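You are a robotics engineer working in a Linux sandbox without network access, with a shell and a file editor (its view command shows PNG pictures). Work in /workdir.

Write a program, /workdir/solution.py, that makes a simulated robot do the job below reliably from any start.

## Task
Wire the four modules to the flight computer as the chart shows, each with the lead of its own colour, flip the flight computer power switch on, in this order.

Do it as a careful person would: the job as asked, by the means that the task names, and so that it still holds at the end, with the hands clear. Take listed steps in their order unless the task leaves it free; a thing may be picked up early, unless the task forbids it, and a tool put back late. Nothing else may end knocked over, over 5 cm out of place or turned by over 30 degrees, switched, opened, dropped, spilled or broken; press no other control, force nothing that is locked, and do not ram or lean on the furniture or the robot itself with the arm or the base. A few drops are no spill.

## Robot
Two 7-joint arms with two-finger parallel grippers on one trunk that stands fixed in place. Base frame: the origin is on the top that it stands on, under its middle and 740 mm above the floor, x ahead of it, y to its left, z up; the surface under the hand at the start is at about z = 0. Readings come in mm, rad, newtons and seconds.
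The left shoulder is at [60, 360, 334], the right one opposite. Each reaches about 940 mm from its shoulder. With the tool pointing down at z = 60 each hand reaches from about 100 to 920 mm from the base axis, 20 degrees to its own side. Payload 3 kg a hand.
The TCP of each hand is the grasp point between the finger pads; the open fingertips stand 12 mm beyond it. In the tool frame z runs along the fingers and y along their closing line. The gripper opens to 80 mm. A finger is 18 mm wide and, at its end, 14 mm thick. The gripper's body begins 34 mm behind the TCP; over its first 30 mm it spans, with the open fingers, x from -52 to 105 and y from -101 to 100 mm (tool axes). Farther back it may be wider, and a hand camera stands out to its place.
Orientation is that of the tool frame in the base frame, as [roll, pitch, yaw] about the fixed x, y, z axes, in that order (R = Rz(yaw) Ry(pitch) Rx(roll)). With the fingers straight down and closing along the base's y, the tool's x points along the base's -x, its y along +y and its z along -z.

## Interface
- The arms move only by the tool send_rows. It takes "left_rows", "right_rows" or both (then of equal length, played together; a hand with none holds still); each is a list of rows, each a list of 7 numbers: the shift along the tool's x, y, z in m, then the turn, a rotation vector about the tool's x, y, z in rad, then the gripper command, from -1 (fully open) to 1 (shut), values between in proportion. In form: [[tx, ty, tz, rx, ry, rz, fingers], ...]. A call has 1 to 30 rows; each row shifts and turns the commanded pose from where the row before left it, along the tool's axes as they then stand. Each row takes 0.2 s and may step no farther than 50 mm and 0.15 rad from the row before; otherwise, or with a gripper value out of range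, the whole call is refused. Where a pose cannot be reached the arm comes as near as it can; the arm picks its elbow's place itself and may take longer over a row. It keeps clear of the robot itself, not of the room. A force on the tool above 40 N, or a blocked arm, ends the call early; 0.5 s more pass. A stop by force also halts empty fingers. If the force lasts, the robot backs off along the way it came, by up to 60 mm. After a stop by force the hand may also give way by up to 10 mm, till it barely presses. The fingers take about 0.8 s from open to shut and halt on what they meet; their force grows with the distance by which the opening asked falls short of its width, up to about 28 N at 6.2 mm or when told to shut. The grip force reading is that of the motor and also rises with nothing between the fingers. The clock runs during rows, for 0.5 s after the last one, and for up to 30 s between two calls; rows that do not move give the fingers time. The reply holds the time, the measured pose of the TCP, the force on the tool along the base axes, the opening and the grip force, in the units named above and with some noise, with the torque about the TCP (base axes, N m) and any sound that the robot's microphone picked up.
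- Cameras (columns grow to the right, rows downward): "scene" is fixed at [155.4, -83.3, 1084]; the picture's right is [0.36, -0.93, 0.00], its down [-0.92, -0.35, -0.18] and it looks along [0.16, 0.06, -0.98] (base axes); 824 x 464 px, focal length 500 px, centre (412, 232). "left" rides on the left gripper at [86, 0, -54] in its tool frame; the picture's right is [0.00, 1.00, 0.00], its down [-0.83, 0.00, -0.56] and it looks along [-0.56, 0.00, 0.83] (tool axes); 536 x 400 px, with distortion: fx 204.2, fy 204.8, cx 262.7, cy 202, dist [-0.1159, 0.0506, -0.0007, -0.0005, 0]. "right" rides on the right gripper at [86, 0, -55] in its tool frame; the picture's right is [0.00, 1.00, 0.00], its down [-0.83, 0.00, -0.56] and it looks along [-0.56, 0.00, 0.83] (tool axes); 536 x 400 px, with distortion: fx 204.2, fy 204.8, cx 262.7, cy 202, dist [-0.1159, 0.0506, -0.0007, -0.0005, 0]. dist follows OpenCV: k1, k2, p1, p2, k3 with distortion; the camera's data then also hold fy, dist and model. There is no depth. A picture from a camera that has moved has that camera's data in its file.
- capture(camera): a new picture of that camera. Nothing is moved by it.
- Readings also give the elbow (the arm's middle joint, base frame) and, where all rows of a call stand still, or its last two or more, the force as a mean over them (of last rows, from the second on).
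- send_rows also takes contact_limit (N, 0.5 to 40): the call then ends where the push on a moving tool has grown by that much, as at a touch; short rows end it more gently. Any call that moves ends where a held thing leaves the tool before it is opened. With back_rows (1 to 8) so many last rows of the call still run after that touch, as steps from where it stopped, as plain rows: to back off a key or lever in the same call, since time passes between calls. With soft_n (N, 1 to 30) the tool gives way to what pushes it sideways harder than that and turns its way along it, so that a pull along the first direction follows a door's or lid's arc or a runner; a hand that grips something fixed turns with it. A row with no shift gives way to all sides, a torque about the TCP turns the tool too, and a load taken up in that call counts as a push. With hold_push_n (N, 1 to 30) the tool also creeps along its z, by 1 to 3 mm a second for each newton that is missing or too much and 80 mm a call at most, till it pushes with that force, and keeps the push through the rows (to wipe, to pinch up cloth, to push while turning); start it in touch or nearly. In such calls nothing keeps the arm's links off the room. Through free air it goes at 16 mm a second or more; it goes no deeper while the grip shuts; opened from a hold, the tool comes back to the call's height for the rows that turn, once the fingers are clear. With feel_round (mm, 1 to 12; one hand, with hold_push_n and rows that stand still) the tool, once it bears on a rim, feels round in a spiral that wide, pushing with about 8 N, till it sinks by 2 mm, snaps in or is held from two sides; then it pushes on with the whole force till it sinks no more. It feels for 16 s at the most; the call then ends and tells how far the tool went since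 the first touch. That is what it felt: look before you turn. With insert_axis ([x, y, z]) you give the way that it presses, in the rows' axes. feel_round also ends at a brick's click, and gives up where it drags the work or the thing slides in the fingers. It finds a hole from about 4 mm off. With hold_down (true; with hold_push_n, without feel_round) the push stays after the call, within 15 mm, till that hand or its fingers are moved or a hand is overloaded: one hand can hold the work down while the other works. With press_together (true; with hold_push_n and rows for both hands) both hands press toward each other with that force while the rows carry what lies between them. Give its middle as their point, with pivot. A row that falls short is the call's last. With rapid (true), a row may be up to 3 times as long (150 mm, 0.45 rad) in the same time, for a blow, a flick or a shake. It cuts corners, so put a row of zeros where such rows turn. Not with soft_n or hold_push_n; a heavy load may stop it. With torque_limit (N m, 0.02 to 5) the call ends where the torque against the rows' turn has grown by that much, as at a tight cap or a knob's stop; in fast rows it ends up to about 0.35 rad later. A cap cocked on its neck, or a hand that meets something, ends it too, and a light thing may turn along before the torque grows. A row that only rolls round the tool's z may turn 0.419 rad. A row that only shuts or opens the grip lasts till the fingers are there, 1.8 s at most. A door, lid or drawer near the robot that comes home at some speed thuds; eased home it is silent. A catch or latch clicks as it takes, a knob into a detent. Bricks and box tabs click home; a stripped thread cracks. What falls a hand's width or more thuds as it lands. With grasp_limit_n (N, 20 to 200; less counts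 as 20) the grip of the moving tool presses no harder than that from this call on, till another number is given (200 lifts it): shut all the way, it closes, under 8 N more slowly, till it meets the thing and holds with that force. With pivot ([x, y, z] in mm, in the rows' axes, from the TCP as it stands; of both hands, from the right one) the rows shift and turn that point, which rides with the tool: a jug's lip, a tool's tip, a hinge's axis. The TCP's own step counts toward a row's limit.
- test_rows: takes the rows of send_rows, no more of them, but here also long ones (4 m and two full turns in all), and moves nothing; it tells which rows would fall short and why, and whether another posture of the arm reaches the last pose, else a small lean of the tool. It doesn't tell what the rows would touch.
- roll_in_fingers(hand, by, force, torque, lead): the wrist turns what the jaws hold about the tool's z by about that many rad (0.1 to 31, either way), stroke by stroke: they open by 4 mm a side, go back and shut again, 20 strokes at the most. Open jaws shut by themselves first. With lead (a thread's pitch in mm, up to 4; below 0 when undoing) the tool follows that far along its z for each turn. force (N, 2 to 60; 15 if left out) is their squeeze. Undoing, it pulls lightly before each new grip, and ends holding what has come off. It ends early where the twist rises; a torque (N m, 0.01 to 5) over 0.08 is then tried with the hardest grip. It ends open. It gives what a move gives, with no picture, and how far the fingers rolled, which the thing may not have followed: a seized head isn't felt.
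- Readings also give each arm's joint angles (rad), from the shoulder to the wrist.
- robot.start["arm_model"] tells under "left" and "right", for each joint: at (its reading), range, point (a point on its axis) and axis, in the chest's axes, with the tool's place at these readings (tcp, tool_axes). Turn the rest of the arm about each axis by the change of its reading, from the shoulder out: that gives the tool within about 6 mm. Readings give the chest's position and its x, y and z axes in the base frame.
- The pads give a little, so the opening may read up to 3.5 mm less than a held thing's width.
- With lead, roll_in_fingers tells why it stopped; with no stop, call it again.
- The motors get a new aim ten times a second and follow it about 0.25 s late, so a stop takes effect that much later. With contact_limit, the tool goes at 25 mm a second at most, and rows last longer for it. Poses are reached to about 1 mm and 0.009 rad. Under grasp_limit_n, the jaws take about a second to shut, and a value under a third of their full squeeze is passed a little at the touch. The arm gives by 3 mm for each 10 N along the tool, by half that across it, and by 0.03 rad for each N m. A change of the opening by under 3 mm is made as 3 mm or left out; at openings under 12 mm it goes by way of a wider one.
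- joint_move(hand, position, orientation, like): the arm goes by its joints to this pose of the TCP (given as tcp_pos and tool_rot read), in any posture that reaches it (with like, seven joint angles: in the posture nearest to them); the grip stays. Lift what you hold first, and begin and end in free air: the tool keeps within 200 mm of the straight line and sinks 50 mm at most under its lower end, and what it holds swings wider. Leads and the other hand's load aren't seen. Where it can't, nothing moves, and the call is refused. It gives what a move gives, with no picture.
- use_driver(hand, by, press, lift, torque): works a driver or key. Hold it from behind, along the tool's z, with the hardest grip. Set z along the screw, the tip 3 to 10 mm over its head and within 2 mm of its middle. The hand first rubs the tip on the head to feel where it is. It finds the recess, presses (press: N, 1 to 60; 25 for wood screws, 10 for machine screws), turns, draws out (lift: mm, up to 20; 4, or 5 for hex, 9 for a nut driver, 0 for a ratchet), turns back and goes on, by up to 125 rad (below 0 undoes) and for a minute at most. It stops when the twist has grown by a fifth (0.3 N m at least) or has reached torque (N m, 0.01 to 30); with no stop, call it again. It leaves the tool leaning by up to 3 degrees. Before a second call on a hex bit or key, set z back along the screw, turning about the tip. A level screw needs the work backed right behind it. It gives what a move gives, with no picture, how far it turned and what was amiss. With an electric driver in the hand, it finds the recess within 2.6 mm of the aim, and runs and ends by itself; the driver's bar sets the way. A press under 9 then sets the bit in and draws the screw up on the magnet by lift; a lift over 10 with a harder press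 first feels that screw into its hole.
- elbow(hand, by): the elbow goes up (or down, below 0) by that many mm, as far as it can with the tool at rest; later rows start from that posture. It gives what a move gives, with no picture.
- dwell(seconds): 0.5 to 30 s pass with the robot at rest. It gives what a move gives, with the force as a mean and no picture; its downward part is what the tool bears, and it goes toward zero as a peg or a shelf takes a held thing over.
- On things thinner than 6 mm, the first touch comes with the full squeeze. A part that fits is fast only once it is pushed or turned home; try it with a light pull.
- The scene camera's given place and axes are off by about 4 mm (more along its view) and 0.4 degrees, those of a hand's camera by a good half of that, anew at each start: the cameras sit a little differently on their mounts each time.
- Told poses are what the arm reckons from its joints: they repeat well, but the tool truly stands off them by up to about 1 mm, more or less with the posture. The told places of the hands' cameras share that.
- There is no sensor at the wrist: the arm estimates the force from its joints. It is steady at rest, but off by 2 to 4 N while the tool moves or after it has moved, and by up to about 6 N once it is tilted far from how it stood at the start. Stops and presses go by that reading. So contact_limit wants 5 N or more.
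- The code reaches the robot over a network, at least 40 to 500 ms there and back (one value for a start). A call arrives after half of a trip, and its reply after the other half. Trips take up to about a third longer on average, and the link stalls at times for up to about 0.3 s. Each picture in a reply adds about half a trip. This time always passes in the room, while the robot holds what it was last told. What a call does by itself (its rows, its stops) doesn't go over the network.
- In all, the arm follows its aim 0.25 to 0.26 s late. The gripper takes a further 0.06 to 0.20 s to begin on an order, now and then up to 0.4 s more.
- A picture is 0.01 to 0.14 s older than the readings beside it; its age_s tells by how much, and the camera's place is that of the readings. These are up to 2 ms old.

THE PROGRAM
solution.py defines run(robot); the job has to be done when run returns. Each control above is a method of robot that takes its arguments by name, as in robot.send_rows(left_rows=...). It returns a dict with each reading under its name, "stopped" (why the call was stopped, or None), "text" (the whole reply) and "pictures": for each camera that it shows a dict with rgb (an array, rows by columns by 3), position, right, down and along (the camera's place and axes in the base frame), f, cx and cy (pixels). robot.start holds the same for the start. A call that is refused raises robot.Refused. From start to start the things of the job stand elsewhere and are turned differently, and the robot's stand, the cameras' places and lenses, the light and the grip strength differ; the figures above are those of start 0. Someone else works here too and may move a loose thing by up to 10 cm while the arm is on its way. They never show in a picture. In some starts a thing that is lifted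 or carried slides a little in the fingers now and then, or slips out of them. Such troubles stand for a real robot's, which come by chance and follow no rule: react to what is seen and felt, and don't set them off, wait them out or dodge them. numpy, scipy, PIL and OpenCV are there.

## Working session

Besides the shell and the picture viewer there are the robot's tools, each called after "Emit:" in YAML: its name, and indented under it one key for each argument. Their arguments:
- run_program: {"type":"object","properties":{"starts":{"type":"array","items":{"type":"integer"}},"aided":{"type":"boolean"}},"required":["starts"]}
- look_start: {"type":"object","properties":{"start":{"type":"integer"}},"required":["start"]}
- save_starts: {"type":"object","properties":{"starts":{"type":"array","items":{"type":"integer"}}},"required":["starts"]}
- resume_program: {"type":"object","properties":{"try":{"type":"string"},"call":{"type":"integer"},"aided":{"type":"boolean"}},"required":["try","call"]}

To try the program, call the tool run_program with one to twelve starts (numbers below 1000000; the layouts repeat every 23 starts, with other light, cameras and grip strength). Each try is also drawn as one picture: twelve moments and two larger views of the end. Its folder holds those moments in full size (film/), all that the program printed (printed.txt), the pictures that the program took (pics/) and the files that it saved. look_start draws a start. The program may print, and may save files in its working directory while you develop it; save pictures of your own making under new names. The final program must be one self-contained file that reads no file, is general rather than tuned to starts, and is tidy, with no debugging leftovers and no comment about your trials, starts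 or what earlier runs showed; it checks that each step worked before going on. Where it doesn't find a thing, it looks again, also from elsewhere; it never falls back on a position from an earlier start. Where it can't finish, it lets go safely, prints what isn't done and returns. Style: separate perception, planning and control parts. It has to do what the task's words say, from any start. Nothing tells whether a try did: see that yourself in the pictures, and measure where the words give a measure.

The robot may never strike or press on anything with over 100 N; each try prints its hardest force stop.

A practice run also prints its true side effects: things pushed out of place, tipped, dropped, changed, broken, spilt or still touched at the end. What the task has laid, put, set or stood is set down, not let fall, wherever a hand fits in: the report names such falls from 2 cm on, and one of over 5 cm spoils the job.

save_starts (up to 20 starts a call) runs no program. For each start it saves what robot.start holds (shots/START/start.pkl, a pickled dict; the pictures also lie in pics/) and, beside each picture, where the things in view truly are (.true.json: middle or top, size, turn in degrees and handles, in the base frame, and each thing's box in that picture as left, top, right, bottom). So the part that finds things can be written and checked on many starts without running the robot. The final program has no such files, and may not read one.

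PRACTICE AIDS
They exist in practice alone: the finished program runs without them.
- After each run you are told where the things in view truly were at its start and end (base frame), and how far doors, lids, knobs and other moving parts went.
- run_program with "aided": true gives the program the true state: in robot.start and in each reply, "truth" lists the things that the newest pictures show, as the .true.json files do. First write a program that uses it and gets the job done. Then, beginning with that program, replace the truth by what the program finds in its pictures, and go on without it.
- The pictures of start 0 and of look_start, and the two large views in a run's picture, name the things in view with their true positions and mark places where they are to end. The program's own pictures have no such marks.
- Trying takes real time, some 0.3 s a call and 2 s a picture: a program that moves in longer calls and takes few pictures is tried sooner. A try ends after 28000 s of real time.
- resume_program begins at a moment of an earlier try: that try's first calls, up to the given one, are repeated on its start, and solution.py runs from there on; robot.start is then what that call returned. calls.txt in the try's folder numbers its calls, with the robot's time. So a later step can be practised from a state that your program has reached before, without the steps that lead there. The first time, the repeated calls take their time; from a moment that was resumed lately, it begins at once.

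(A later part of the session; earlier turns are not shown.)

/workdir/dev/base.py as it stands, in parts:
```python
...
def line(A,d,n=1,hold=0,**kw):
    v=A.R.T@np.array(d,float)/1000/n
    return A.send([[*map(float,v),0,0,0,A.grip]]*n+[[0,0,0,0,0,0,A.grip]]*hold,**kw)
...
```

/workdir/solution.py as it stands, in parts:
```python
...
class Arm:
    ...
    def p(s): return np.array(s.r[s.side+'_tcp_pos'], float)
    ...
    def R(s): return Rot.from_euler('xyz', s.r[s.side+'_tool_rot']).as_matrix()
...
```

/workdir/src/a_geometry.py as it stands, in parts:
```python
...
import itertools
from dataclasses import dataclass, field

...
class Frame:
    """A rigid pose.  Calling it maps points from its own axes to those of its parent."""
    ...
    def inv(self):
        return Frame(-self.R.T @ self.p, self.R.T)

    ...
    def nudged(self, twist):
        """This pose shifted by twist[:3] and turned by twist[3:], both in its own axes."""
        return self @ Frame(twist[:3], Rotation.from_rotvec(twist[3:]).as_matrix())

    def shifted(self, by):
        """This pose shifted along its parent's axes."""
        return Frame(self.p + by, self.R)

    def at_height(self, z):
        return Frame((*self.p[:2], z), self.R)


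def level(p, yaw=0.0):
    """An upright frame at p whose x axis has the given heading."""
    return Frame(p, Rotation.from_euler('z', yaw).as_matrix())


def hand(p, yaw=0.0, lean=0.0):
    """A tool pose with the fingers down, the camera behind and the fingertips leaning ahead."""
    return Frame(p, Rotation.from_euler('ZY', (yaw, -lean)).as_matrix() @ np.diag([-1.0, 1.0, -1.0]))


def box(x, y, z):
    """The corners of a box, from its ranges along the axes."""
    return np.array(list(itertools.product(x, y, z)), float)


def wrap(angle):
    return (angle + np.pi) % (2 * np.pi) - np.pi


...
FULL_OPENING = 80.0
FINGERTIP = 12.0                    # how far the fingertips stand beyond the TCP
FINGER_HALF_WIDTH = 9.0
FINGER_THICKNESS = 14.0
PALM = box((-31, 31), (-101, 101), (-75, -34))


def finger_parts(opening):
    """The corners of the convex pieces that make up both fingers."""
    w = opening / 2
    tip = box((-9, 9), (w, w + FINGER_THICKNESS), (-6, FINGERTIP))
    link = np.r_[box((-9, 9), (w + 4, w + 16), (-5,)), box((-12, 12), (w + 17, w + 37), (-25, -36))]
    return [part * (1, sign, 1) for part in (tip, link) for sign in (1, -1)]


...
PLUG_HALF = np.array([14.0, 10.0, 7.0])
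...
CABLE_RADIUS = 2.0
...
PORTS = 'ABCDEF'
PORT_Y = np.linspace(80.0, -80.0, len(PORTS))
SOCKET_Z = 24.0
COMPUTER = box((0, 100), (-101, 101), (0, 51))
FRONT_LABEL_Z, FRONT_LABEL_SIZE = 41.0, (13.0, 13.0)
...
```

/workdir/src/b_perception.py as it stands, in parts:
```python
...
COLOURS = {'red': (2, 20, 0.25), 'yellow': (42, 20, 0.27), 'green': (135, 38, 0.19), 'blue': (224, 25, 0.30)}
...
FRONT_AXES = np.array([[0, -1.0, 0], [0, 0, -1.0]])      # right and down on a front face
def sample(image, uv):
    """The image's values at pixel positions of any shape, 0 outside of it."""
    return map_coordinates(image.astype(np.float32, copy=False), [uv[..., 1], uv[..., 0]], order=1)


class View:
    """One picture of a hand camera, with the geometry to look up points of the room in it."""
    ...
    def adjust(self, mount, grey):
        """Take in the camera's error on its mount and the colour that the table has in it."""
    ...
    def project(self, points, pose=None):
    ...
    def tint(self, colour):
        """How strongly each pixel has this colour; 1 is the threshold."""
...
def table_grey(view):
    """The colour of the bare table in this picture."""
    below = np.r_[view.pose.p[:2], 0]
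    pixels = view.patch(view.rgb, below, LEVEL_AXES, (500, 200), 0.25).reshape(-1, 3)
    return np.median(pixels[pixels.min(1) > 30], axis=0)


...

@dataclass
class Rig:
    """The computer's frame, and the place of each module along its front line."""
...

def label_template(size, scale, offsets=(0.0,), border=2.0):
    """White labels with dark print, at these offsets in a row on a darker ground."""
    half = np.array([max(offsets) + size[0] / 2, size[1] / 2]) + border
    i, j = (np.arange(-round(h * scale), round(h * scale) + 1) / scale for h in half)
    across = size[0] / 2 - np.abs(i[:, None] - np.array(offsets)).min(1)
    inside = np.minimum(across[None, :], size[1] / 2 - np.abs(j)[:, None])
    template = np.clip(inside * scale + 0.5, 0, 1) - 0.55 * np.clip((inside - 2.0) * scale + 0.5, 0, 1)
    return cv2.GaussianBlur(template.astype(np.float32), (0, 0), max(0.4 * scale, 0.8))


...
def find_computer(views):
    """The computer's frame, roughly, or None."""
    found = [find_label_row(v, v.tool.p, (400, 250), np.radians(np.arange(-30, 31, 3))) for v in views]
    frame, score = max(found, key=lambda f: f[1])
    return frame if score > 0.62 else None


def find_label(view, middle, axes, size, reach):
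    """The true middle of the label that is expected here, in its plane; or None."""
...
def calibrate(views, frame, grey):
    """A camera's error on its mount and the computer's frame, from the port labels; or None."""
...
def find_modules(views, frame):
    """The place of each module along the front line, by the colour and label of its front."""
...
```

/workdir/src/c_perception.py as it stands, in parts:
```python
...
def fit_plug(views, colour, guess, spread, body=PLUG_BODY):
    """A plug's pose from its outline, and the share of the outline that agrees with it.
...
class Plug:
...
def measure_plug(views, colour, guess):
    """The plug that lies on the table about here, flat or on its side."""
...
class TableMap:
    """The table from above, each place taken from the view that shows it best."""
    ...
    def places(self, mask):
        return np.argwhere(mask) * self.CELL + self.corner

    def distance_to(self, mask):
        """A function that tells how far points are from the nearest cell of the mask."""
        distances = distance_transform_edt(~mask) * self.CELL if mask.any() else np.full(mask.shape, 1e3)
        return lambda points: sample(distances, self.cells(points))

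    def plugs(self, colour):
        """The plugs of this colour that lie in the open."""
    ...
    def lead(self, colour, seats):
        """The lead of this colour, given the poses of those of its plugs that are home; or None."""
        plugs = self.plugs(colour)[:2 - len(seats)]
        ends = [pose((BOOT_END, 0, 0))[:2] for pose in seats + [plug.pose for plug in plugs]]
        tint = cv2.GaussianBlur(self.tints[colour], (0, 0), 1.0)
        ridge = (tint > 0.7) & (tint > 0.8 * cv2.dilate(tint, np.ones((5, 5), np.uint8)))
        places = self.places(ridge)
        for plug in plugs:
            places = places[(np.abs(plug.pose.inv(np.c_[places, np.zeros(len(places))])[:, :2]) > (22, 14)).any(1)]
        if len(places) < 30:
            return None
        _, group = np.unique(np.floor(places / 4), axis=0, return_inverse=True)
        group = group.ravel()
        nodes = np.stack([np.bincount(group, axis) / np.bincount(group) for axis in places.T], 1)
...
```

View /workdir/v/a.png

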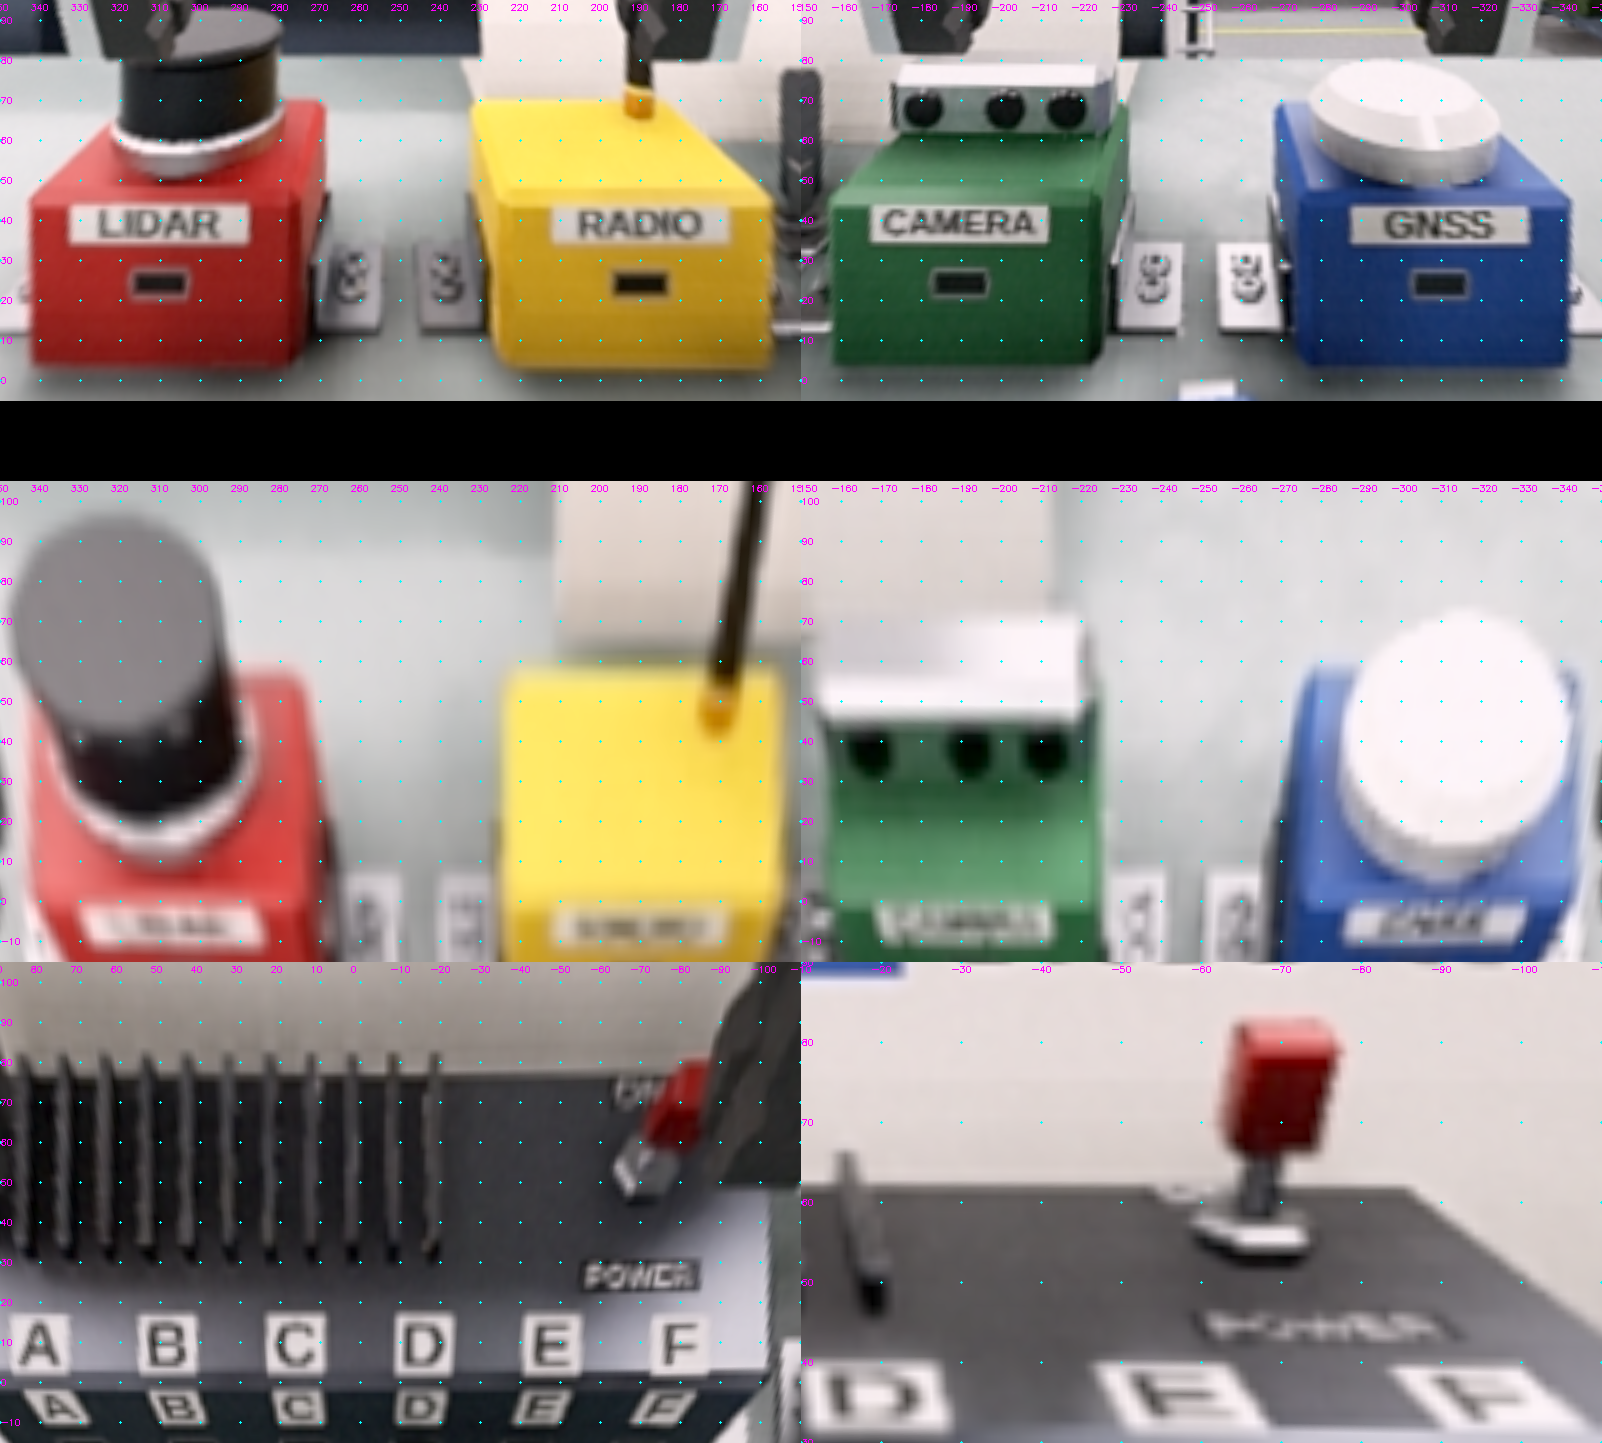

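```bash
cd /workdir; python3 - <<'E'
s=open('src/a_geometry.py').read()
i=s.index("COMPUTER = box")
s=s[:i]+'''COMPUTER = box((0, 78), (-101, 101), (0, 51))
COMPUTER_TOP = [box((29, 78), (-23, 90), (50, 60)), box((33, 67), (-78, -62), (50, 84))]    # fins, switch
FRONT_LABEL_Z, FRONT_LABEL_SIZE = 41.0, (13.0, 13.0)
TOP_LABEL_X, TOP_LABEL_Z, TOP_LABEL_SIZE = 9.5, 50.3, (14.0, 14.0)
MODULE_LABEL_Z, MODULE_LABEL_SIZE = 39.0, (44.0, 9.0)
MODULE = box((0, 58), (-35, 35), (0, 48))
MODULE_TOP = {'red': box((5, 54), (-25, 25), (48, 81)),          # lidar
              'yellow': box((39, 53), (-27, -13), (48, 128)),    # antenna
              'green': box((27, 49), (-32, 32), (48, 63)),       # camera
              'blue': box((3, 55), (-27, 27), (48, 63))}         # receiver
'''
s=s.replace("""PALM = box((-31, 31), (-101, 101), (-75, -34))
""","""PALM = box((-31, 31), (-101, 101), (-100, -34))
HAND_FITTINGS = [box((-52, -31), (-35, 35), (-100, -40)), box((31, 105), (-22, 22), (-100, -46))]
""")
open('src/a_geometry.py','w').write(s)
s=open('src/b_perception.py').read()
i=s.index("@dataclass\nclass Rig"); j=s.index("def label_template")
s=s[:i]+s[j:]
open('src/b_perception.py','w').write(s)
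s=open('src/c_perception.py').read()
s=s.replace("ridge = (tint > 0.7) &","ridge = (tint > 0.55) &")
s+='''

def find_switch(views, frame):
    """The middle of the switch's red cap on top of the computer, in the rig's frame; or None."""
    grid = np.stack(np.meshgrid(np.arange(15, 85.0), np.arange(-100, 100.0), np.arange(58, 92.0)), -1).reshape(-1, 3)
    for view in views:
        grid = grid[sample(view.tint('red'), view.project(frame(grid))) > 1.5]
    return grid.mean(0) if 300 < len(grid) < 9000 else None
'''
open('src/c_perception.py','w').write(s)
E
cat > src/d_planning.py <<'E'


# =============================================================================================
# Planning
# =============================================================================================

CARRY_Z = 44.0          # the height of a carried plug: over the leads, yet a short way to fall
STAND_OFF = 75.0        # how far before its socket a plug is looked at in the fingers
CLEARANCE = 4.0         # the least gap between the hand and the rig
CABLE_LENGTH = 420.0


@dataclass
class Socket:
    name: str
    colour: str
    y: float
    on_module: bool
    filled: bool = False

    @property
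    def seat(self):
        """The pose, in the rig's frame, of a plug that is home."""
        return Frame((-PLUG_HALF[0], self.y, SOCKET_Z))


@dataclass
class Rig:
    frame: Frame
    sockets: list

    def pair(self, colour):
        return [socket for socket in self.sockets if socket.colour == colour]

    def boxes(self):
        """The solids of the rig and of the plugs that are home, in the rig's frame."""
        parts = [COMPUTER] + COMPUTER_TOP
        for socket in self.sockets:
            if socket.on_module:
                parts += [part + (0, socket.y, 0) for part in (MODULE, MODULE_TOP[socket.colour])]
            if socket.filled:
                parts.append(socket.seat(box(*np.outer(PLUG_HALF, (-1, 1)))))
        return parts

    def solids(self):
        return [self.frame(part) for part in self.boxes()]

    def gap(self, points):
        """The least distance of these points from the rig."""
        local = self.frame.inv(points)
        outside = [np.maximum(part.min(0) - local, local - part.max(0)) for part in self.boxes()]
        return np.linalg.norm(np.maximum(outside, 0), axis=-1).min()

    def hand_gap(self, tool, opening):
        return self.gap(tool(hand_points(opening)))


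def filled_box(corners, step):
    """Points on the faces of the box round these corners."""
    low, high = corners.min(0), corners.max(0)
    points = box(*[np.linspace(a, b, int((b - a) / step) + 2) for a, b in zip(low, high)])
    return points[(np.isclose(points, low) | np.isclose(points, high)).any(1)]


HAND_BODY_POINTS = np.concatenate([filled_box(part, 10) for part in [PALM] + HAND_FITTINGS])


def hand_points(opening):
    return np.concatenate([HAND_BODY_POINTS] + finger_parts(opening)
                          + [filled_box(tip, 5) for tip in finger_parts(opening)[:2]])


def wiring_order(sockets):
    """The colours, those with the least slack first: the others can then be laid over them."""
    span = lambda colour: np.ptp([socket.y for socket in sockets if socket.colour == colour])
    return sorted(COLOURS, key=lambda colour: -span(colour))


@dataclass
class Grip:
    """A way to hold a plug."""
    back: float         # the pads' middle lies so far behind the plug's
    floor: float        # the fingertips stay so far above the plug's underside
    opening: float      # for coming and going
    widths: tuple       # what the opening reads when the hold is right
    play: tuple         # how far the held plug may be from where it is meant, as a twist
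    lean: float = 0.0

    @property
    def tool(self):
        """The tool's pose in the plug's frame."""
        above_tips = FINGERTIP * np.cos(self.lean) + FINGER_HALF_WIDTH * np.sin(self.lean)
        x = -self.back - (above_tips - 4) * np.tan(self.lean)
        return hand((x, 0, self.floor + above_tips - PLUG_HALF[2]), lean=self.lean)


BY_BODY = Grip(8.0, 5.2, 31.0, (17.5, 20.3), (2.0, 0.5, 1.2, 0.01, 0.04, 0.02))
BY_BOOT = Grip(24.3, 2.8, 17.0, (3.8, 7.6), (2.0, 1.0, 1.0, 0.04, 0.05, 0.06))


def grips_for(rig, socket):
    """The grips with which a plug goes into this socket; by its boot where a neighbour leaves no room."""
    pushed = rig.frame @ socket.seat.shifted((2, 0, 0))
    grips = [replace(BY_BODY, lean=lean) for lean in (0.0, 0.15, 0.3)]
    return [grip for grip in grips if rig.hand_gap(pushed @ grip.tool, grip.opening) > CLEARANCE] or [BY_BOOT]


def next_end(rig, lead, colour):
    """Which end of the lead goes into which socket next: so that the lead lies in a plain bow."""
    sockets = sorted(rig.pair(colour), key=lambda socket: socket.y)
    if any(socket.filled for socket in sockets):
        return 1, next(socket for socket in sockets if not socket.filled)
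    ends_y = rig.frame.inv(np.c_[lead.cable[[0, -1]], (0, 0)])[:, 1]
    pairs = list(zip(np.argsort(ends_y), sockets))
    return next(pair for pair in pairs if pair[1].on_module)


class Room:
    """The free room on the table round one lead."""

    def __init__(self, table, rig, colour):
        self.rig, self.table = rig, table
        others = [c for c in COLOURS if c != colour]
        self.to_cables = table.distance_to(np.any([table.tints[c] > 0.85 for c in others], axis=0))
        self.to_plugs = table.distance_to(np.any([table.thick[c] for c in others], axis=0))

    @staticmethod
    def footprint(tool, opening):
        """Points of the table that the fingers stand on or sweep as they close."""
        reach = opening / 2 + FINGER_THICKNESS
        return tool(box(np.linspace(-9, 9, 5), np.linspace(-reach, reach, 15), (FINGERTIP,)))

    def suits(self, pose, grip):
        """Can a plug that lies here be taken with this grip?"""
        tool = pose @ grip.tool
        fingers = self.footprint(tool, grip.opening)
        return (self.rig.hand_gap(tool, grip.opening) > CLEARANCE
                and self.to_plugs(fingers).min() > 2
                and self.to_cables(pose(box((-12, -6, 0, 6, 12), (-6, 0, 6), (0,)))).min() > 2
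                and (grip.floor > 2 * CABLE_RADIUS or self.to_cables(fingers).min() > 1.5))

    def comfort(self, pose):
        """How well a plug would lie here: 0 with room all round, less without."""
        fingers = self.footprint(pose @ BY_BODY.tool, BY_BODY.opening)
        points = np.r_[fingers, pose(box((-30, 22), (-8, 8), (0,)))]
        palm = self.rig.frame.inv((pose @ BY_BODY.tool)(PALM))[:, 0].max()
        return (3 * min(self.to_cables(points).min() - 12, 0) + 4 * min(self.to_plugs(points).min() - 18, 0)
                - 4 * max(palm + 22, 0))

    def spot(self, socket, anchor):
        """A free place near this socket to set a plug down; anchor is the lead's other plug, if home."""
        spots = [self.rig.frame @ Frame((x, socket.y + y, PLUG_HALF[2]))
                 for x in np.arange(-200, -65, 12) for y in np.arange(-120, 121, 12)]
        wanted = self.rig.frame((-70, socket.y, 0))
        spots = [s for s in spots if anchor is None or np.linalg.norm(s.p - anchor.p) < CABLE_LENGTH - 50]
        return max(spots, key=lambda s: self.comfort(s) - 0.25 * np.linalg.norm(s.p - wanted))


PINCH_OPENING = 18.0
PINCH_Z = FINGERTIP + 0.6
DRAG_Z = 34.0


@dataclass
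class Drag:
    """Pinch the cable at one tool pose and draw it through the others."""
    pinch: Frame
    path: list
    cost: float


def trail(plug, start, end):
    """Where a plug comes to lie when its cable is drawn from start to end."""
    length = np.linalg.norm(plug - start)
    for point in np.linspace(start, end, 20):
        plug = point + (plug - point) * min(length / np.linalg.norm(plug - point), 1)
    return level((*plug, PLUG_HALF[2]), np.arctan2(*(plug - end)[::-1]))


def plan_drags(room, lead, end, anchor):
    """Ways to draw a plug into the open by its cable, the best first."""
    rig = room.rig
    cable = lead.cable if end == 0 else lead.cable[::-1]
    plug = lead.plugs[end]
    outward = (cable[0] - cable[3]) / np.linalg.norm(cable[0] - cable[3])
    middle = plug.pose.p[:2] if plug else cable[0] + 35 * outward
    pinches = []
    for k in range(3, min(len(cable) - 6, 50)):
        yaw = np.arctan2(*(cable[k - 2] - cable[k + 2])[::-1])
        rest = np.r_[cable[:max(k - 6, 0)], cable[k + 7:]]
        for turn in (0, -0.35, 0.35, np.pi, np.pi - 0.35, np.pi + 0.35):
            tool = hand((*cable[k], PINCH_Z), wrap(yaw + turn))
            fingers = room.footprint(tool, PINCH_OPENING)
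            free = min(room.to_cables(fingers).min(), cdist(fingers[:, :2], rest).min() - CABLE_RADIUS)
            if abs(wrap(yaw + turn)) < 2.0 and free > 2 and rig.hand_gap(tool, PINCH_OPENING) > CLEARANCE + 3:
                pinches.append((5 * k + 40 * abs(np.sin(turn)) + 8 * max(8 - free, 0), k, tool, wrap(yaw + turn)))
    drags = []
    for cost, k, tool, yaw in sorted(pinches, key=lambda pinch: pinch[0])[:24:3]:
        start = cable[k]
        back = np.arctan2(*(start - middle)[::-1])
        between_units = rig.frame.inv((*middle, 0))[0] > -15
        options = []
        for turn, length in itertools.product(np.radians(np.arange(-120, 121, 20)), range(40, 221, 20)):
            goal = start + length * np.array([np.cos(back + turn), np.sin(back + turn)])
            if between_units and abs(turn) > 0.4 or rig.frame.inv((*goal, 0))[0] < -270:
                continue
            if anchor is not None and np.linalg.norm(goal - anchor.p[:2]) > CABLE_LENGTH - 5 * k - 20:
                continue
            lies = trail(middle, start, goal)
            heading = abs(wrap(lies.yaw - rig.frame.yaw))
            moved = np.linalg.norm(lies.p[:2] - middle)
            options.append((0.15 * length + 12 * heading ** 2 + 2 * max(30 - moved, 0) - room.comfort(lies), goal, lies))
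        if options:
            extra, goal, lies = min(options, key=lambda option: option[0])
            last = hand((*goal, DRAG_Z), yaw + np.clip(wrap(lies.yaw - back - np.pi), -0.8, 0.8))
            drags.append(Drag(tool, [tool.at_height(DRAG_Z), last], 0.3 * cost + extra))
    return sorted(drags, key=lambda drag: drag.cost)


def carry_path(rig, pose, goal):
    """The poses of a plug from where it lies to a place above the goal, turned where the hand has room."""
    lifted = pose.at_height(CARRY_Z)
    back = lifted.shifted(rig.frame.R[:, 0] * min(-14 - STAND_OFF - rig.frame.inv(lifted.p)[0], 0))
    return [lifted, back, Frame(back.p, goal.R), goal.at_height(CARRY_Z)]
E
cat > src/e_control.py <<'E'


# =============================================================================================
# Control
# =============================================================================================

class Setback(Exception):
    """A step did not work; the job goes on with a new look."""


class Arm:
    """One arm with its hand and camera."""

    def __init__(self, robot, side):
        self.robot, self.side = robot, side
        self.sign = 1 if side == 'left' else -1
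        self.reply = robot.start
        self.upright = list(self.reading('joint angles'))
        self.command = FULL_OPENING
        self.mount, self.grey = np.zeros(6), None
        self.rig_frame = None
        self.heard = ''

    def reading(self, name):
        return self.reply[f'{self.side}_{name}']

    @property
    def pose(self):
        return Frame(self.reading('tcp_pos'), Rotation.from_euler('xyz', self.reading('tool_rot')).as_matrix())

    @property
    def width(self):
        return self.reading('grip_width')

    def rows(self, poses, step=45.0, turn=0.13):
        """Rows that lead in straight lines from the present pose through these."""
        rows, last = [], self.pose
        for pose in poses:
            rotation = Rotation.from_matrix(last.R.T @ pose.R).as_rotvec()
            count = int(max(np.linalg.norm(pose.p - last.p) / step, np.linalg.norm(rotation) / turn)) + 1
            for k in range(count):
                axes = last.R @ Rotation.from_rotvec(rotation * k / count).as_matrix()
                shift = axes.T @ (pose.p - last.p) / count / 1000
                rows.append([*map(float, shift), *map(float, rotation / count), 1 - 2 * self.command / FULL_OPENING])
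            last = pose
        return rows

    def take(self, reply):
        self.reply = reply
        self.heard += ' '.join(line for line in reply['text'].splitlines() if line.startswith('heard'))

    def is_at(self, pose):
        off = pose.inv @ self.pose
        return np.linalg.norm(off.p) < 5 and Rotation.from_matrix(off.R).magnitude() < 0.06

    def move(self, *poses, step=45.0, **options):
        """Go through these poses; tells whether the last was reached without a stop."""
        rows = self.rows(poses, step)
        for first in range(0, len(rows), 30):
            self.take(self.robot.send_rows(**{f'{self.side}_rows': rows[first:first + 30]}, **options))
            if self.reply['stopped'] or 'short' in self.reply['text']:
                return False
        return self.is_at(poses[-1])

    def go(self, *poses, **options):
        if not self.move(*poses, **options):
            raise Setback(f'the {self.side} arm was stopped on its way')

    def settle(self, pose, tolerance=0.4):
        """Come to a pose nearby as exactly as the joints allow."""
        for _ in range(3):
            off = self.pose.inv @ pose
            twist = np.r_[off.p, Rotation.from_matrix(off.R).as_rotvec()]
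            if np.abs(twist[:3]).max() < tolerance:
                break
            self.move(self.pose.nudged(0.8 * twist))

    def reaches(self, *poses):
        reply = self.robot.test_rows(**{f'{self.side}_rows': self.rows(poses, 1000.0, 1.5)})
        return 'short' not in reply['text']

    def fingers(self, opening):
        self.command = opening
        self.move(self.pose)

    def look(self):
        view = View(self.robot.capture(camera=self.side)['pictures'][self.side], self.pose, self.width)
        if self.grey is None:
            self.grey = table_grey(view)
        return view.adjust(self.mount, self.grey)

    def travel(self, pose):
        """Go to a pose in free air, by the joints if the straight way is barred or twists the arm."""
        arrived = self.move(pose)
        if not arrived or abs(self.reading('joint angles')[2]) > 0.9:
            angles = Rotation.from_matrix(pose.R).as_euler('xyz')
            try:
                self.take(self.robot.joint_move(hand=self.side, position=pose.p.tolist(),
                                                orientation=angles.tolist(), like=self.upright))
            except self.robot.Refused:
                pass
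        if not self.is_at(pose):
            raise Setback(f'the {self.side} arm found no way')

    def park(self):
        """Rise from the work and stand aside."""
        if self.pose.p[2] < 140:
            self.move(self.pose.at_height(150))
        aside = hand((310, 560 * self.sign, 300))
        if not self.is_at(aside):
            self.travel(aside)


class Job:
    def __init__(self, robot):
        self.robot = robot
        self.arms = [Arm(robot, 'left'), Arm(robot, 'right')]
        self.rig = None
        self.switched_on = False

    # ------------------------------------------------------------------------------ looking

    def move_both(self, pose_for):
        """Bring each arm to its pose in free air, together where that works."""
        poses = [pose_for(arm) for arm in self.arms]
        rows = [arm.rows([pose]) for arm, pose in zip(self.arms, poses)]
        count = max(map(len, rows))
        if count <= 30:
            left, right = (r + [[0.0] * 6 + r[-1][6:]] * (count - len(r)) for r in rows)
            reply = self.robot.send_rows(left_rows=left, right_rows=right)
            for arm in self.arms:
                arm.take(reply)
        for arm, pose in zip(self.arms, poses):
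            if not arm.is_at(pose):
                arm.travel(pose)

    def look_down(self, frame, x, y, z=230.0, lean=-0.15):
        """A picture by each hand, from y to its own side of the frame."""
        for arm in self.arms:
            arm.command = FULL_OPENING
        self.move_both(lambda arm: frame @ hand((x, y * arm.sign, z), lean=lean))
        return [arm.look() for arm in self.arms]

    def park(self):
        for arm in self.arms:
            if arm.pose.p[2] < 140:
                arm.move(arm.pose.at_height(150))
        self.move_both(lambda arm: hand((310, 560 * arm.sign, 300)))
        for arm in self.arms:
            if abs(arm.reading('joint angles')[2]) > 0.9:
                arm.travel(arm.pose)

    def find_rig(self):
        self.move_both(lambda arm: arm.pose.at_height(max(arm.pose.p[2], 400)))
        self.move_both(lambda arm: hand((400, 220 * arm.sign, 400)))
        for x, y in ((400, 190), (450, 260), (340, 150), (450, 380)):
            frame = find_computer(self.look_down(Frame(), x, y))
            if frame is not None:
                break
        else:
            raise Setback('the flight computer was not found')
        self.park()
        modules, ports = {}, None
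        for arm in self.arms:
            modules.update(self.calibrate_arm(arm, frame))
            ports = ports or self.read_chart(arm)
            arm.park()
        if len(modules) < len(COLOURS) or ports is None:
            raise Setback('a module was not found' if ports else 'the chart could not be read')
        sockets = [Socket(f'the {colour} module', colour, y, True) for colour, y in modules.items()]
        sockets += [Socket(f'port {PORTS[k]}', colour, PORT_Y[k], False) for colour, k in ports.items()]
        frames = [arm.rig_frame for arm in self.arms]
        self.rig = Rig(level(np.mean([f.p for f in frames], 0), np.mean([f.yaw for f in frames])), sockets)

    def calibrate_arm(self, arm, frame):
        """Fit the arm's camera and the rig's frame to the port labels; gives the modules on its side."""
        s, views = arm.sign, []
        poses = [hand((-25, 70 * s, 125), -0.6 * s), hand((0, 0, 150), lean=-0.4),
                 hand((-25, -70 * s, 125), 0.6 * s), hand((-55, 0, 105), lean=0.12)]
        for rise in (0, 35):
            for pose in poses:
                arm.travel(frame @ pose.shifted((0, 0, rise)))
                views.append(arm.look())
            found = calibrate(views, frame, arm.grey)
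            if found:
                break
        else:
            raise Setback('the port labels could not be made out')
        arm.mount, arm.rig_frame = found
        note('calibrated', arm.side, arm.mount, arm.rig_frame.p, arm.rig_frame.yaw)
        modules = {}
        for y in (250, 180, 330):
            arm.travel(arm.rig_frame @ hand((-50, y * s, 150)))
            modules = {**find_modules([arm.look()], arm.rig_frame), **modules}
            if sum(place * s > 0 for place in modules.values()) >= len(COLOURS) / 2:
                break
        return {colour: y for colour, y in modules.items() if y * s > 0}

    def read_chart(self, arm):
        for x, y, z in ((0, 0, 410), (-40, 60, 380), (-20, -60, 440)):
            arm.travel(arm.rig_frame @ hand((x, y * arm.sign, z), lean=0.3))
            ports = read_chart(arm.look(), arm.rig_frame)
            if ports:
                return ports
        return None

    def survey(self, colour, thorough):
        """Map the table and trace one lead, with more pictures until all of it shows."""
        frame = self.rig.frame
        seats = [frame @ socket.seat for socket in self.rig.pair(colour) if socket.filled]
        views, lead = [], None
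        for k, spot in enumerate([(-55, 200), (-165, 220, 240, -0.35), (-30, 400, 190), (-60, 140, 170)]):
            views += self.look_down(frame, *spot)
            table = TableMap(views, self.rig.solids(), (30, frame.p[0] + 110), (-650, 650))
            lead = table.lead(colour, seats)
            if lead and 5 * len(lead.cable) > 0.7 * CABLE_LENGTH and k >= thorough:
                break
        self.park()
        if lead is None or len(lead.cable) < 12:
            raise Setback(f'the {colour} lead was not found')
        note('survey', table, lead)
        return table, lead

    def look_close(self, arm, colour, near):
        """A picture from where the hand stands, and the room on the table round a point."""
        table = TableMap([arm.look()], self.rig.solids(), near[0] + np.array([-70, 70]), near[1] + np.array([-70, 70]))
        return table, Room(table, self.rig, colour)

    # ----------------------------------------------------------------------------- handling

    def approach(self, tool):
        """The way from the side to a place above a low tool pose."""
        return [tool.at_height(170), tool.at_height(75)]

    def pick(self, arm, colour, plug, grip):
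        """Look at the plug twice on the way down, and take it."""
        arm.command = grip.opening
        arm.go(*self.approach(plug.pose @ grip.tool))
        table, room = self.look_close(arm, colour, plug.pose.p)
        seen = [p for p in table.plugs(colour) if np.linalg.norm(p.pose.p - plug.pose.p) < 25]
        if not seen:
            raise Setback('the plug is no longer where it was seen')
        pose = level(seen[0].pose.p, seen[0].pose.yaw).at_height(PLUG_HALF[2])
        arm.go((pose @ grip.tool).shifted((0, 0, 30)), contact_limit=10)
        plug = measure_plug(table.views + [arm.look()], colour, pose)
        note('pick', plug.pose.p, np.degrees(Rotation.from_matrix(plug.pose.R).as_euler('xyz')), plug.quality, plug.on_side)
        pose = level(plug.pose.p, plug.pose.yaw).at_height(PLUG_HALF[2])
        if plug.quality < 0.5 or plug.on_side or not room.suits(pose, grip):
            raise Setback('the plug does not lie free')
        tool = pose @ grip.tool
        arm.go(tool.shifted((0, 0, 13)), contact_limit=8)
        arm.settle(tool.shifted((0, 0, 13)), 0.7)
        arm.go(tool, step=5, contact_limit=7)
        arm.settle(tool)
        held = arm.pose.inv @ pose
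        arm.fingers(0)
        if not grip.widths[0] < arm.width < grip.widths[1]:
            raise Setback('the fingers did not close on the plug alone')
        return pose, Frame(held.p * (1, 0, 1), grip.tool.inv.R)

    def carry(self, arm, grip, poses):
        arm.go(*[pose @ grip.tool for pose in poses], step=20, contact_limit=10)
        if not grip.widths[0] < arm.width < grip.widths[1]:
            raise Setback('the plug slipped from the fingers')

    def let_go(self, arm, opening):
        """Lower what the hand holds to the table, open and rise."""
        if arm.command == 0 and arm.width > 1.5:
            low = arm.pose
            behind = min(-50 - self.rig.frame.inv(low.p)[0], 0)
            low = low.shifted(self.rig.frame.R[:, 0] * behind)
            for z in np.arange(16, 70, 2.0):
                if self.rig.hand_gap(low.at_height(z), opening) > CLEARANCE:
                    arm.move(low, low.at_height(z), step=8, contact_limit=7)
                    break
        if arm.command == 0:
            arm.fingers(max(opening, arm.width + 10))
        arm.move(arm.pose.shifted((0, 0, 50)), step=25)

    def insert(self, arm, socket, grip, held):
        """Line the held plug up with its socket and push it home; tells whether it went."""
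        frame = arm.rig_frame
        stand_off = (frame @ socket.seat.shifted((-STAND_OFF, 0, 0))).at_height(CARRY_Z)
        for attempt in range(3):
            self.carry(arm, grip, [stand_off])
            view = arm.look()
            pose, quality = fit_plug([view], socket.colour, view.tool @ held, grip.play)
            slid = (view.tool @ held).inv @ pose
            note('held', slid.p, np.degrees(Rotation.from_matrix(slid.R).as_rotvec()), quality, arm.width)
            if quality < 0.5 or Rotation.from_matrix(slid.R).magnitude() > 0.15 or np.linalg.norm(slid.p) > 5:
                return False
            in_hand = view.tool.inv @ pose
            z, size = (MODULE_LABEL_Z, MODULE_LABEL_SIZE) if socket.on_module else (FRONT_LABEL_Z, FRONT_LABEL_SIZE)
            label = find_label(view, frame((0, socket.y, z)), FRONT_AXES @ frame.R.T, size, (4, 4))
            off = np.zeros(3) if label is None else label - frame((0, socket.y, z))
            note('label', None if label is None else off)
            home = (frame @ socket.seat).shifted(off) @ in_hand.inv
            ahead = frame.R[:, 0]
            before = home.shifted(-15 * ahead)
            arm.go(before.shifted((0, 0, 4)).shifted(-12 * ahead), before, step=15, contact_limit=10)
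            arm.settle(before, 0.3)
            arm.heard = ''
            arm.move(home.shifted(8 * ahead), step=2, contact_limit=22)
            short = (home.p - arm.pose.p) @ ahead
            note('push', socket.name, round(short, 1), arm.heard, (arm.pose.p - home.p).round(1))
            if 'snap' in arm.heard:
                return True
            arm.move(before.shifted(-5 * ahead), step=5)
        return False

    def is_home(self, arm, socket):
        """Look at a socket from before and above: is its plug fully in?"""
        seat = arm.rig_frame @ socket.seat
        arm.go(seat @ hand((-15, 0, 75)))
        pose, quality = fit_plug([arm.look()], socket.colour, seat, (5, 1, 0.4, 0.02, 0.02, 0.03))
        note('home', socket.name, seat.inv(pose.p), quality)
        return quality > 0.3 and abs(seat.inv(pose.p)[0]) < 3

    def drag(self, arm, colour, drag):
        arm.command = PINCH_OPENING
        arm.go(*self.approach(drag.pinch))
        table, room = self.look_close(arm, colour, drag.pinch.p)
        near = drag.pinch.inv(np.c_[table.places(table.tints[colour] > 1), np.zeros((table.tints[colour] > 1).sum())])
        near = near[(np.abs(near[:, 0]) < 6) & (np.abs(near[:, 1]) < 11)]
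        if len(near) < 5:
            raise Setback('the cable is no longer where it was seen')
        pinch = drag.pinch @ Frame((0, np.median(near[:, 1]), 0))
        arm.go(pinch.shifted((0, 0, 25)), contact_limit=10)
        arm.move(pinch.shifted((0, 0, -4)), step=4, contact_limit=6)
        note('pinch', arm.pose.p)
        if arm.pose.p[2] > PINCH_Z + 2.5:
            raise Setback('a finger came down on something')
        arm.move(arm.pose.shifted((0, 0, 0.8)))
        arm.fingers(0)
        if not 1.0 < arm.width < 6.5:
            raise Setback('the fingers did not close on the cable alone')
        arm.move(*drag.path, step=15, contact_limit=10)
        self.let_go(arm, PINCH_OPENING)

    # ---------------------------------------------------------------------------- the steps

    def by_nearness(self, *points):
        side = np.mean([p[1] for p in points])
        return sorted(self.arms, key=lambda arm: -arm.sign * side)

    def wire_one_end(self, colour, setbacks):
        """One look at the table, and the step that brings this lead on."""
        rig = self.rig
        table, lead = self.survey(colour, thorough=min(setbacks // 2, 3))
        end, socket = next_end(rig, lead, colour)
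        plug, room = lead.plugs[end], Room(table, rig, colour)
        anchor = next((rig.frame @ s.seat for s in rig.pair(colour) if s.filled), None)
        seat = rig.frame @ socket.seat
        note('next', colour, socket.name, plug and (plug.pose.p, np.degrees(plug.pose.yaw), plug.on_side))

        if plug and not self.stuck:
            pose = level(plug.pose.p, plug.pose.yaw).at_height(PLUG_HALF[2])
            plug = Plug(pose, plug.quality)
            spot = room.spot(socket, anchor)
            options = [(grip, seat) for grip in grips_for(rig, socket)] + [(BY_BODY, spot)]
            for grip, goal in options:
                if not room.suits(pose, grip):
                    continue
                above = goal @ Frame((-STAND_OFF * (goal is seat), 0, 0))
                path = carry_path(rig, pose, above)
                for arm in self.by_nearness(pose.p, goal.p):
                    if arm.reaches(*self.approach(pose @ grip.tool), *[p @ grip.tool for p in [pose] + path + [goal]]):
                        note('take', arm.side, grip.back, grip.lean, 'seat' if goal is seat else goal.p)
                        self.stuck = True
                        pose, held = self.pick(arm, colour, plug, grip)
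                        self.carry(arm, grip, carry_path(rig, pose, above))
                        self.stuck = False
                        if goal is seat and self.insert(arm, socket, grip, held):
                            arm.fingers(grip.opening)
                            arm.move(arm.pose.shifted((0, 0, 30)), step=15)
                            socket.filled = self.is_home(arm, socket) or True
                            return
                        self.carry(arm, grip, [arm.pose @ grip.tool.inv, spot.at_height(CARRY_Z)])
                        self.let_go(arm, grip.opening)
                        return

        self.stuck = False
        for drag in plan_drags(room, lead, end, anchor):
            for arm in self.by_nearness(drag.pinch.p):
                if arm.reaches(*self.approach(drag.pinch), drag.pinch, *drag.path):
                    note('drag', arm.side, drag.pinch.p, np.degrees(wrap(drag.pinch.yaw + np.pi)), drag.path[-1].p, drag.cost)
                    self.drag(arm, colour, drag)
                    return
        raise Setback(f'the {colour} plug cannot be reached')

    def wire(self, colour):
        self.stuck, setbacks = False, 0
        for _ in range(10):
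            if all(socket.filled for socket in self.rig.pair(colour)):
                break
            try:
                self.wire_one_end(colour, setbacks)
            except Setback as setback:
                note('SETBACK', setback)
                setbacks += 1
                for arm in self.arms:
                    if arm.pose.p[2] < 100:
                        self.let_go(arm, PINCH_OPENING)
            for arm in self.arms:
                if arm.pose.p[2] < 140:
                    arm.move(arm.pose.at_height(150))
                    arm.travel(self.rig.frame @ hand((-55, 200 * arm.sign, 230), lean=-0.15))

    def switch_on(self):
        arm = self.by_nearness(self.rig.frame((0, -70, 0)))[0]
        frame = arm.rig_frame

        def cap():
            arm.command, views = FULL_OPENING, []
            for pose in (hand((20, 0, 175), -0.5), hand((20, -140, 175), 0.5), hand((50, -70, 190), lean=-0.3)):
                arm.travel(frame @ pose)
                views.append(arm.look())
            return find_switch(views, frame)

        off = cap()
        note('switch', off)
        arm.command = 0
        start = frame @ hand((off[0] - 24, off[1], off[2] + 7))
        arm.go(start.at_height(140), start.at_height(105))
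        arm.go(start, step=8, contact_limit=7)
        arm.move(start.shifted(frame.R[:, 0] * 32), step=3, contact_limit=10)
        note('pushed', frame.inv(arm.pose.p), arm.heard)
        arm.move(start, start.at_height(150))
        note('switch', cap())


def run(robot):
    job = Job(robot)
    job.find_rig()
    for colour in wiring_order(job.rig.sockets):
        job.wire(colour)
    job.park()
    job.switch_on()
    job.park()
E
sed -i 's/from dataclasses import dataclass, field/from dataclasses import dataclass, replace/' src/a_geometry.py
cat > src/x_debug.py <<'E'


import pickle, time, traceback
np.set_printoptions(precision=2, suppress=True, linewidth=170)
_LOG, _N = [], [0]
def note(*a):
    if a[0] == 'survey':
        return
    a = [round(float(x), 2) if isinstance(x, (float, np.floating)) else x for x in a]
    with open('log.txt', 'a') as f: print('#%d' % _N[0], *a, file=f)
class _Rec:
    def __init__(s, robot):
        s._r, s.start, s.Refused = robot, robot.start, robot.Refused
        s._keep('start', {}, robot.start)
    def _keep(s, name, kw, r):
        d = dict(r)
        if d.get('pictures'):
            d['pictures'] = {c: {k: (cv2.imencode('.png', np.ascontiguousarray(v))[1] if k == 'rgb' else v) for k, v in p.items()} for c, p in d['pictures'].items() if name != 'start'}
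        with open('rec.pkl', 'ab') as f: pickle.dump((name, kw, d), f)
    def __getattr__(s, name):
        def call(**kw):
            _N[0] += 1
            try: r = getattr(s._r, name)(**kw)
            except s.Refused as e:
                s._keep(name, kw, {'refused': str(e)}); note('REFUSED', name, e); raise
            s._keep(name, kw, r)
            ex = [l[:230] for l in r['text'].split('\n') if not l.startswith(('left_', 'right_', 'chest', 'time_s'))]
            if name != 'capture' and (ex or r.get('stopped')): note('  .', name, r.get('time_s'), r.get('stopped'), *ex)
            return r
        return call
_run = run
def run(robot):
    t = time.time()
    try: _run(_Rec(robot))
    except BaseException:
        note('CRASH', traceback.format_exc()); print('CRASH', traceback.format_exc()[-400:])
    note('END', round(time.time() - t))
E
cat > build.sh <<'E'
#!/bin/sh
cd /workdir; cat src/[a-x]_*.py > solution.py; python3 -c "import solution"
E
chmod +x build.sh; ./build.sh; df -h /workdir | tail -1; grep -h -i -B1 -A3 "short" runs/*/printed.txt | head -20
```

```text
/dev/vda        252G  1.8G   80G   3% /
```

```bash
cd /workdir; cat src/[a-x]_*.py > solution.py; cat >> solution.py <<'E'
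def _run(robot):
    J=Job(robot); L,R=J.arms
    J.move_both(lambda arm: arm.pose.at_height(400)); J.park()
    def t(*poses):
        r=robot.test_rows(left_rows=L.rows(poses,1000,1.5)); print({k:v for k,v in r.items() if k!='text'}, '|', r['text'][:600])
    t(hand((400,0,170)),hand((400,0,20)))
    t(hand((400,0,170)),hand((400,-500,20)),hand((400,0,170)))
    t(hand((400,0,170)),hand((400,0,170),2.5))
    t(hand((250,200,170),0,.3),hand((250,200,20),0,.3))
    t(hand((380,310,170),0,.3),hand((380,310,20),0,.3),hand((430,310,36),0,.3))
    L.move(hand((400,-100,200))); L.move(hand((400,-100,200),2.5)); print(L.reply['text'], L.reply.keys())
E
```

```text
(no output)
```

Emit:
run_program:
  starts: [0]
  aided: true

```text
start 0: the program ran to its end; ended at 13 s after 9 calls; force stops 0; side effects: none; picture: runs/014_start0/film.png
truly, at the start (base frame, mm): data lead middle [273.0, 69.0, 4.0]; plug middle [398.0, 128.0, 7.0], turned -92.0 degrees; plug middle [393.0, 2.0, 7.0], turned -90.0 degrees; data lead middle [262.0, -246.0, 3.0]; plug middle [399.0, -238.0, 7.0], turned -114.0 degrees; plug middle [349.0, -352.0, 7.0], turned -114.0 degrees; data lead middle [271.0, 235.0, 3.0]; plug middle [375.0, 325.0, 7.0], turned -76.0 degrees; plug middle [405.0, 205.0, 7.0], turned -76.0 degrees; data lead middle [290.0, -62.0, 3.0]; plug middle [427.0, -52.0, 7.0], turned -105.0 degrees; plug middle [382.0, -161.0, 7.0], turned -114.0 degrees; flight computer power switch middle [497.0, -70.0, 72.0], turned to -0.0 degrees (shut 0.0, open 50.0); wiring chart middle [624.0, 0.0, 171.0], turned -90.0 degrees; brushless motor middle [764.0, 262.0, 178.0], turned 70.0 degrees; propeller middle [880.0, -210.0, 168.0], turned -2.0 degrees
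truly, at the end (base frame, mm): data lead middle [273.0, 69.0, 4.0]; plug middle [398.0, 128.0, 7.0], turned -92.0 degrees; plug middle [393.0, 2.0, 7.0], turned -90.0 degrees; data lead middle [262.0, -246.0, 3.0]; plug middle [399.0, -238.0, 7.0], turned -114.0 degrees; plug middle [349.0, -352.0, 7.0], turned -114.0 degrees; data lead middle [271.0, 235.0, 3.0]; plug middle [375.0, 325.0, 7.0], turned -76.0 degrees; plug middle [405.0, 205.0, 7.0], turned -76.0 degrees; data lead middle [290.0, -62.0, 3.0]; plug middle [427.0, -52.0, 7.0], turned -105.0 degrees; plug middle [382.0, -161.0, 7.0], turned -114.0 degrees; flight computer power switch middle [497.0, -70.0, 72.0], turned to -0.0 degrees (shut 0.0, open 50.0); wiring chart middle [624.0, 0.0, 171.0], turned -90.0 degrees
truly, parts that move: flight computer power switch turns from 0 (shut) to 50 (open) degrees: -0 at the start, -0 to -0 on the way, -0 at the end
lug', 'centre': [375.0, 325.0, 7.0], 'size': [20.0, 14.0, 47.0], 'yaw': -76.0, 'tilt': 90, 'foot_top_z': [0.0, 14.0]}, {'name': 'plug', 'centre': [405.0, 205.0, 7.0], 'size': [20.0, 14.0, 47.0], 'yaw': -76.0, 'tilt': 90, 'foot_top_z': [0.0, 14.0]}, {'name': 'data lead', 'centre': [290.0, -62.0, 3.0], 'corners': [[258.0, 2.0, 2.0], [217.0, -81.0, 2.0], [362.0, -152.0, 7.0], [406.0, -46.0, 7.0]], 'top_z': 7.0}, {'name': 'plug', 'centre': [427.0, -52.0, 7.0], 'size': [20.0, 14.0, 47.0], 'yaw': -105.0, 'tilt': 90, 'foot_top_z': [0.0, 14.0]}, {'name': 'plug', 'centre': [382.0, -161.0, 7.0], 'size': [20.0, 14.0, 47.0], 'yaw': -114.0, 'tilt': 90, 'foot_top_z': [0.0, 14.0]}, {'name': 'flight computer power switch', 'centre': [497.0, -70.0, 72.0], 'handles': [[495.0, -70.0, 76.0]], 'moves': 'turns', 'axis': [0.0, 1.0, 0.0], 'pivot': [505.0, -70.0, 55.0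], 'now': -0.0, 'shut_open': [0.0, 50.0]}], 'pictures': {}} | left hand would fall short: row 1, 2 (row 1: the arm would meet the robot's body; short by 76.0 mm and 0.087 rad; another posture of the arm reaches the last pose)
time_s: 12.4
left_tcp_pos: [399.6, -100.7, 200.4]
left_tool_rot: [-3.14, -0.002, -1.344]
left_ft_force: [1.2, 1.0, 0.3]
left_wrist_torque: [0.04, 0.32, 0.0]
left_grip_width: 80.0
left_gripper_force: 0.0
left_joint angles: [2.18, 0.965, -1.438, 2.039, 1.058, 1.208, 2.075]
left_elbow: [-25.1, 95.1, 504.7]
left hand out of reach, approached as far as the arm can: row 15 (row 15: the arm would meet the robot's body; short by 0.0 mm and 0.07 rad)
right_tcp_pos: [309.5, -559.4, 300.0]
right_tool_rot: [3.14, 0.001, 3.138]
right_ft_force: [1.1, -1.7, -0.2]
right_wrist_torque: [0.2, 0.0, -0.11]
right_grip_width: 80.0
right_gripper_force: 0.0
right_joint angles: [-0.293, -0.752, -0.374, 2.793, -0.284, 1.082, -0.433]
right_elbow: [-102.0, -343.0, 617.1]
left joints allow a turn about the tool's z of: [6.283, 0.0]
chest position: [-0.1, 0.2, 334.0]
chest axes: [[1.0, 0.0, 0.0], [0.0, 1.0, 0.0], [0.0, 0.0, 1.0]] dict_keys(['stopped', 'text', 'time_s', 'left_tcp_pos', 'left_tool_rot', 'left_ft_force', 'left_wrist_torque', 'left_grip_width', 'left_gripper_force', 'left_joint angles', 'left_elbow', 'left hand out of reach, approached as far as the arm can', 'right_tcp_pos', 'right_tool_rot', 'right_ft_force', 'right_wrist_torque', 'right_grip_width', 'right_gripper_force', 'right_joint angles', 'right_elbow', "left joints allow a turn about the tool's z of", 'chest position', 'chest axes', 'truth', 'pictures'])
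```

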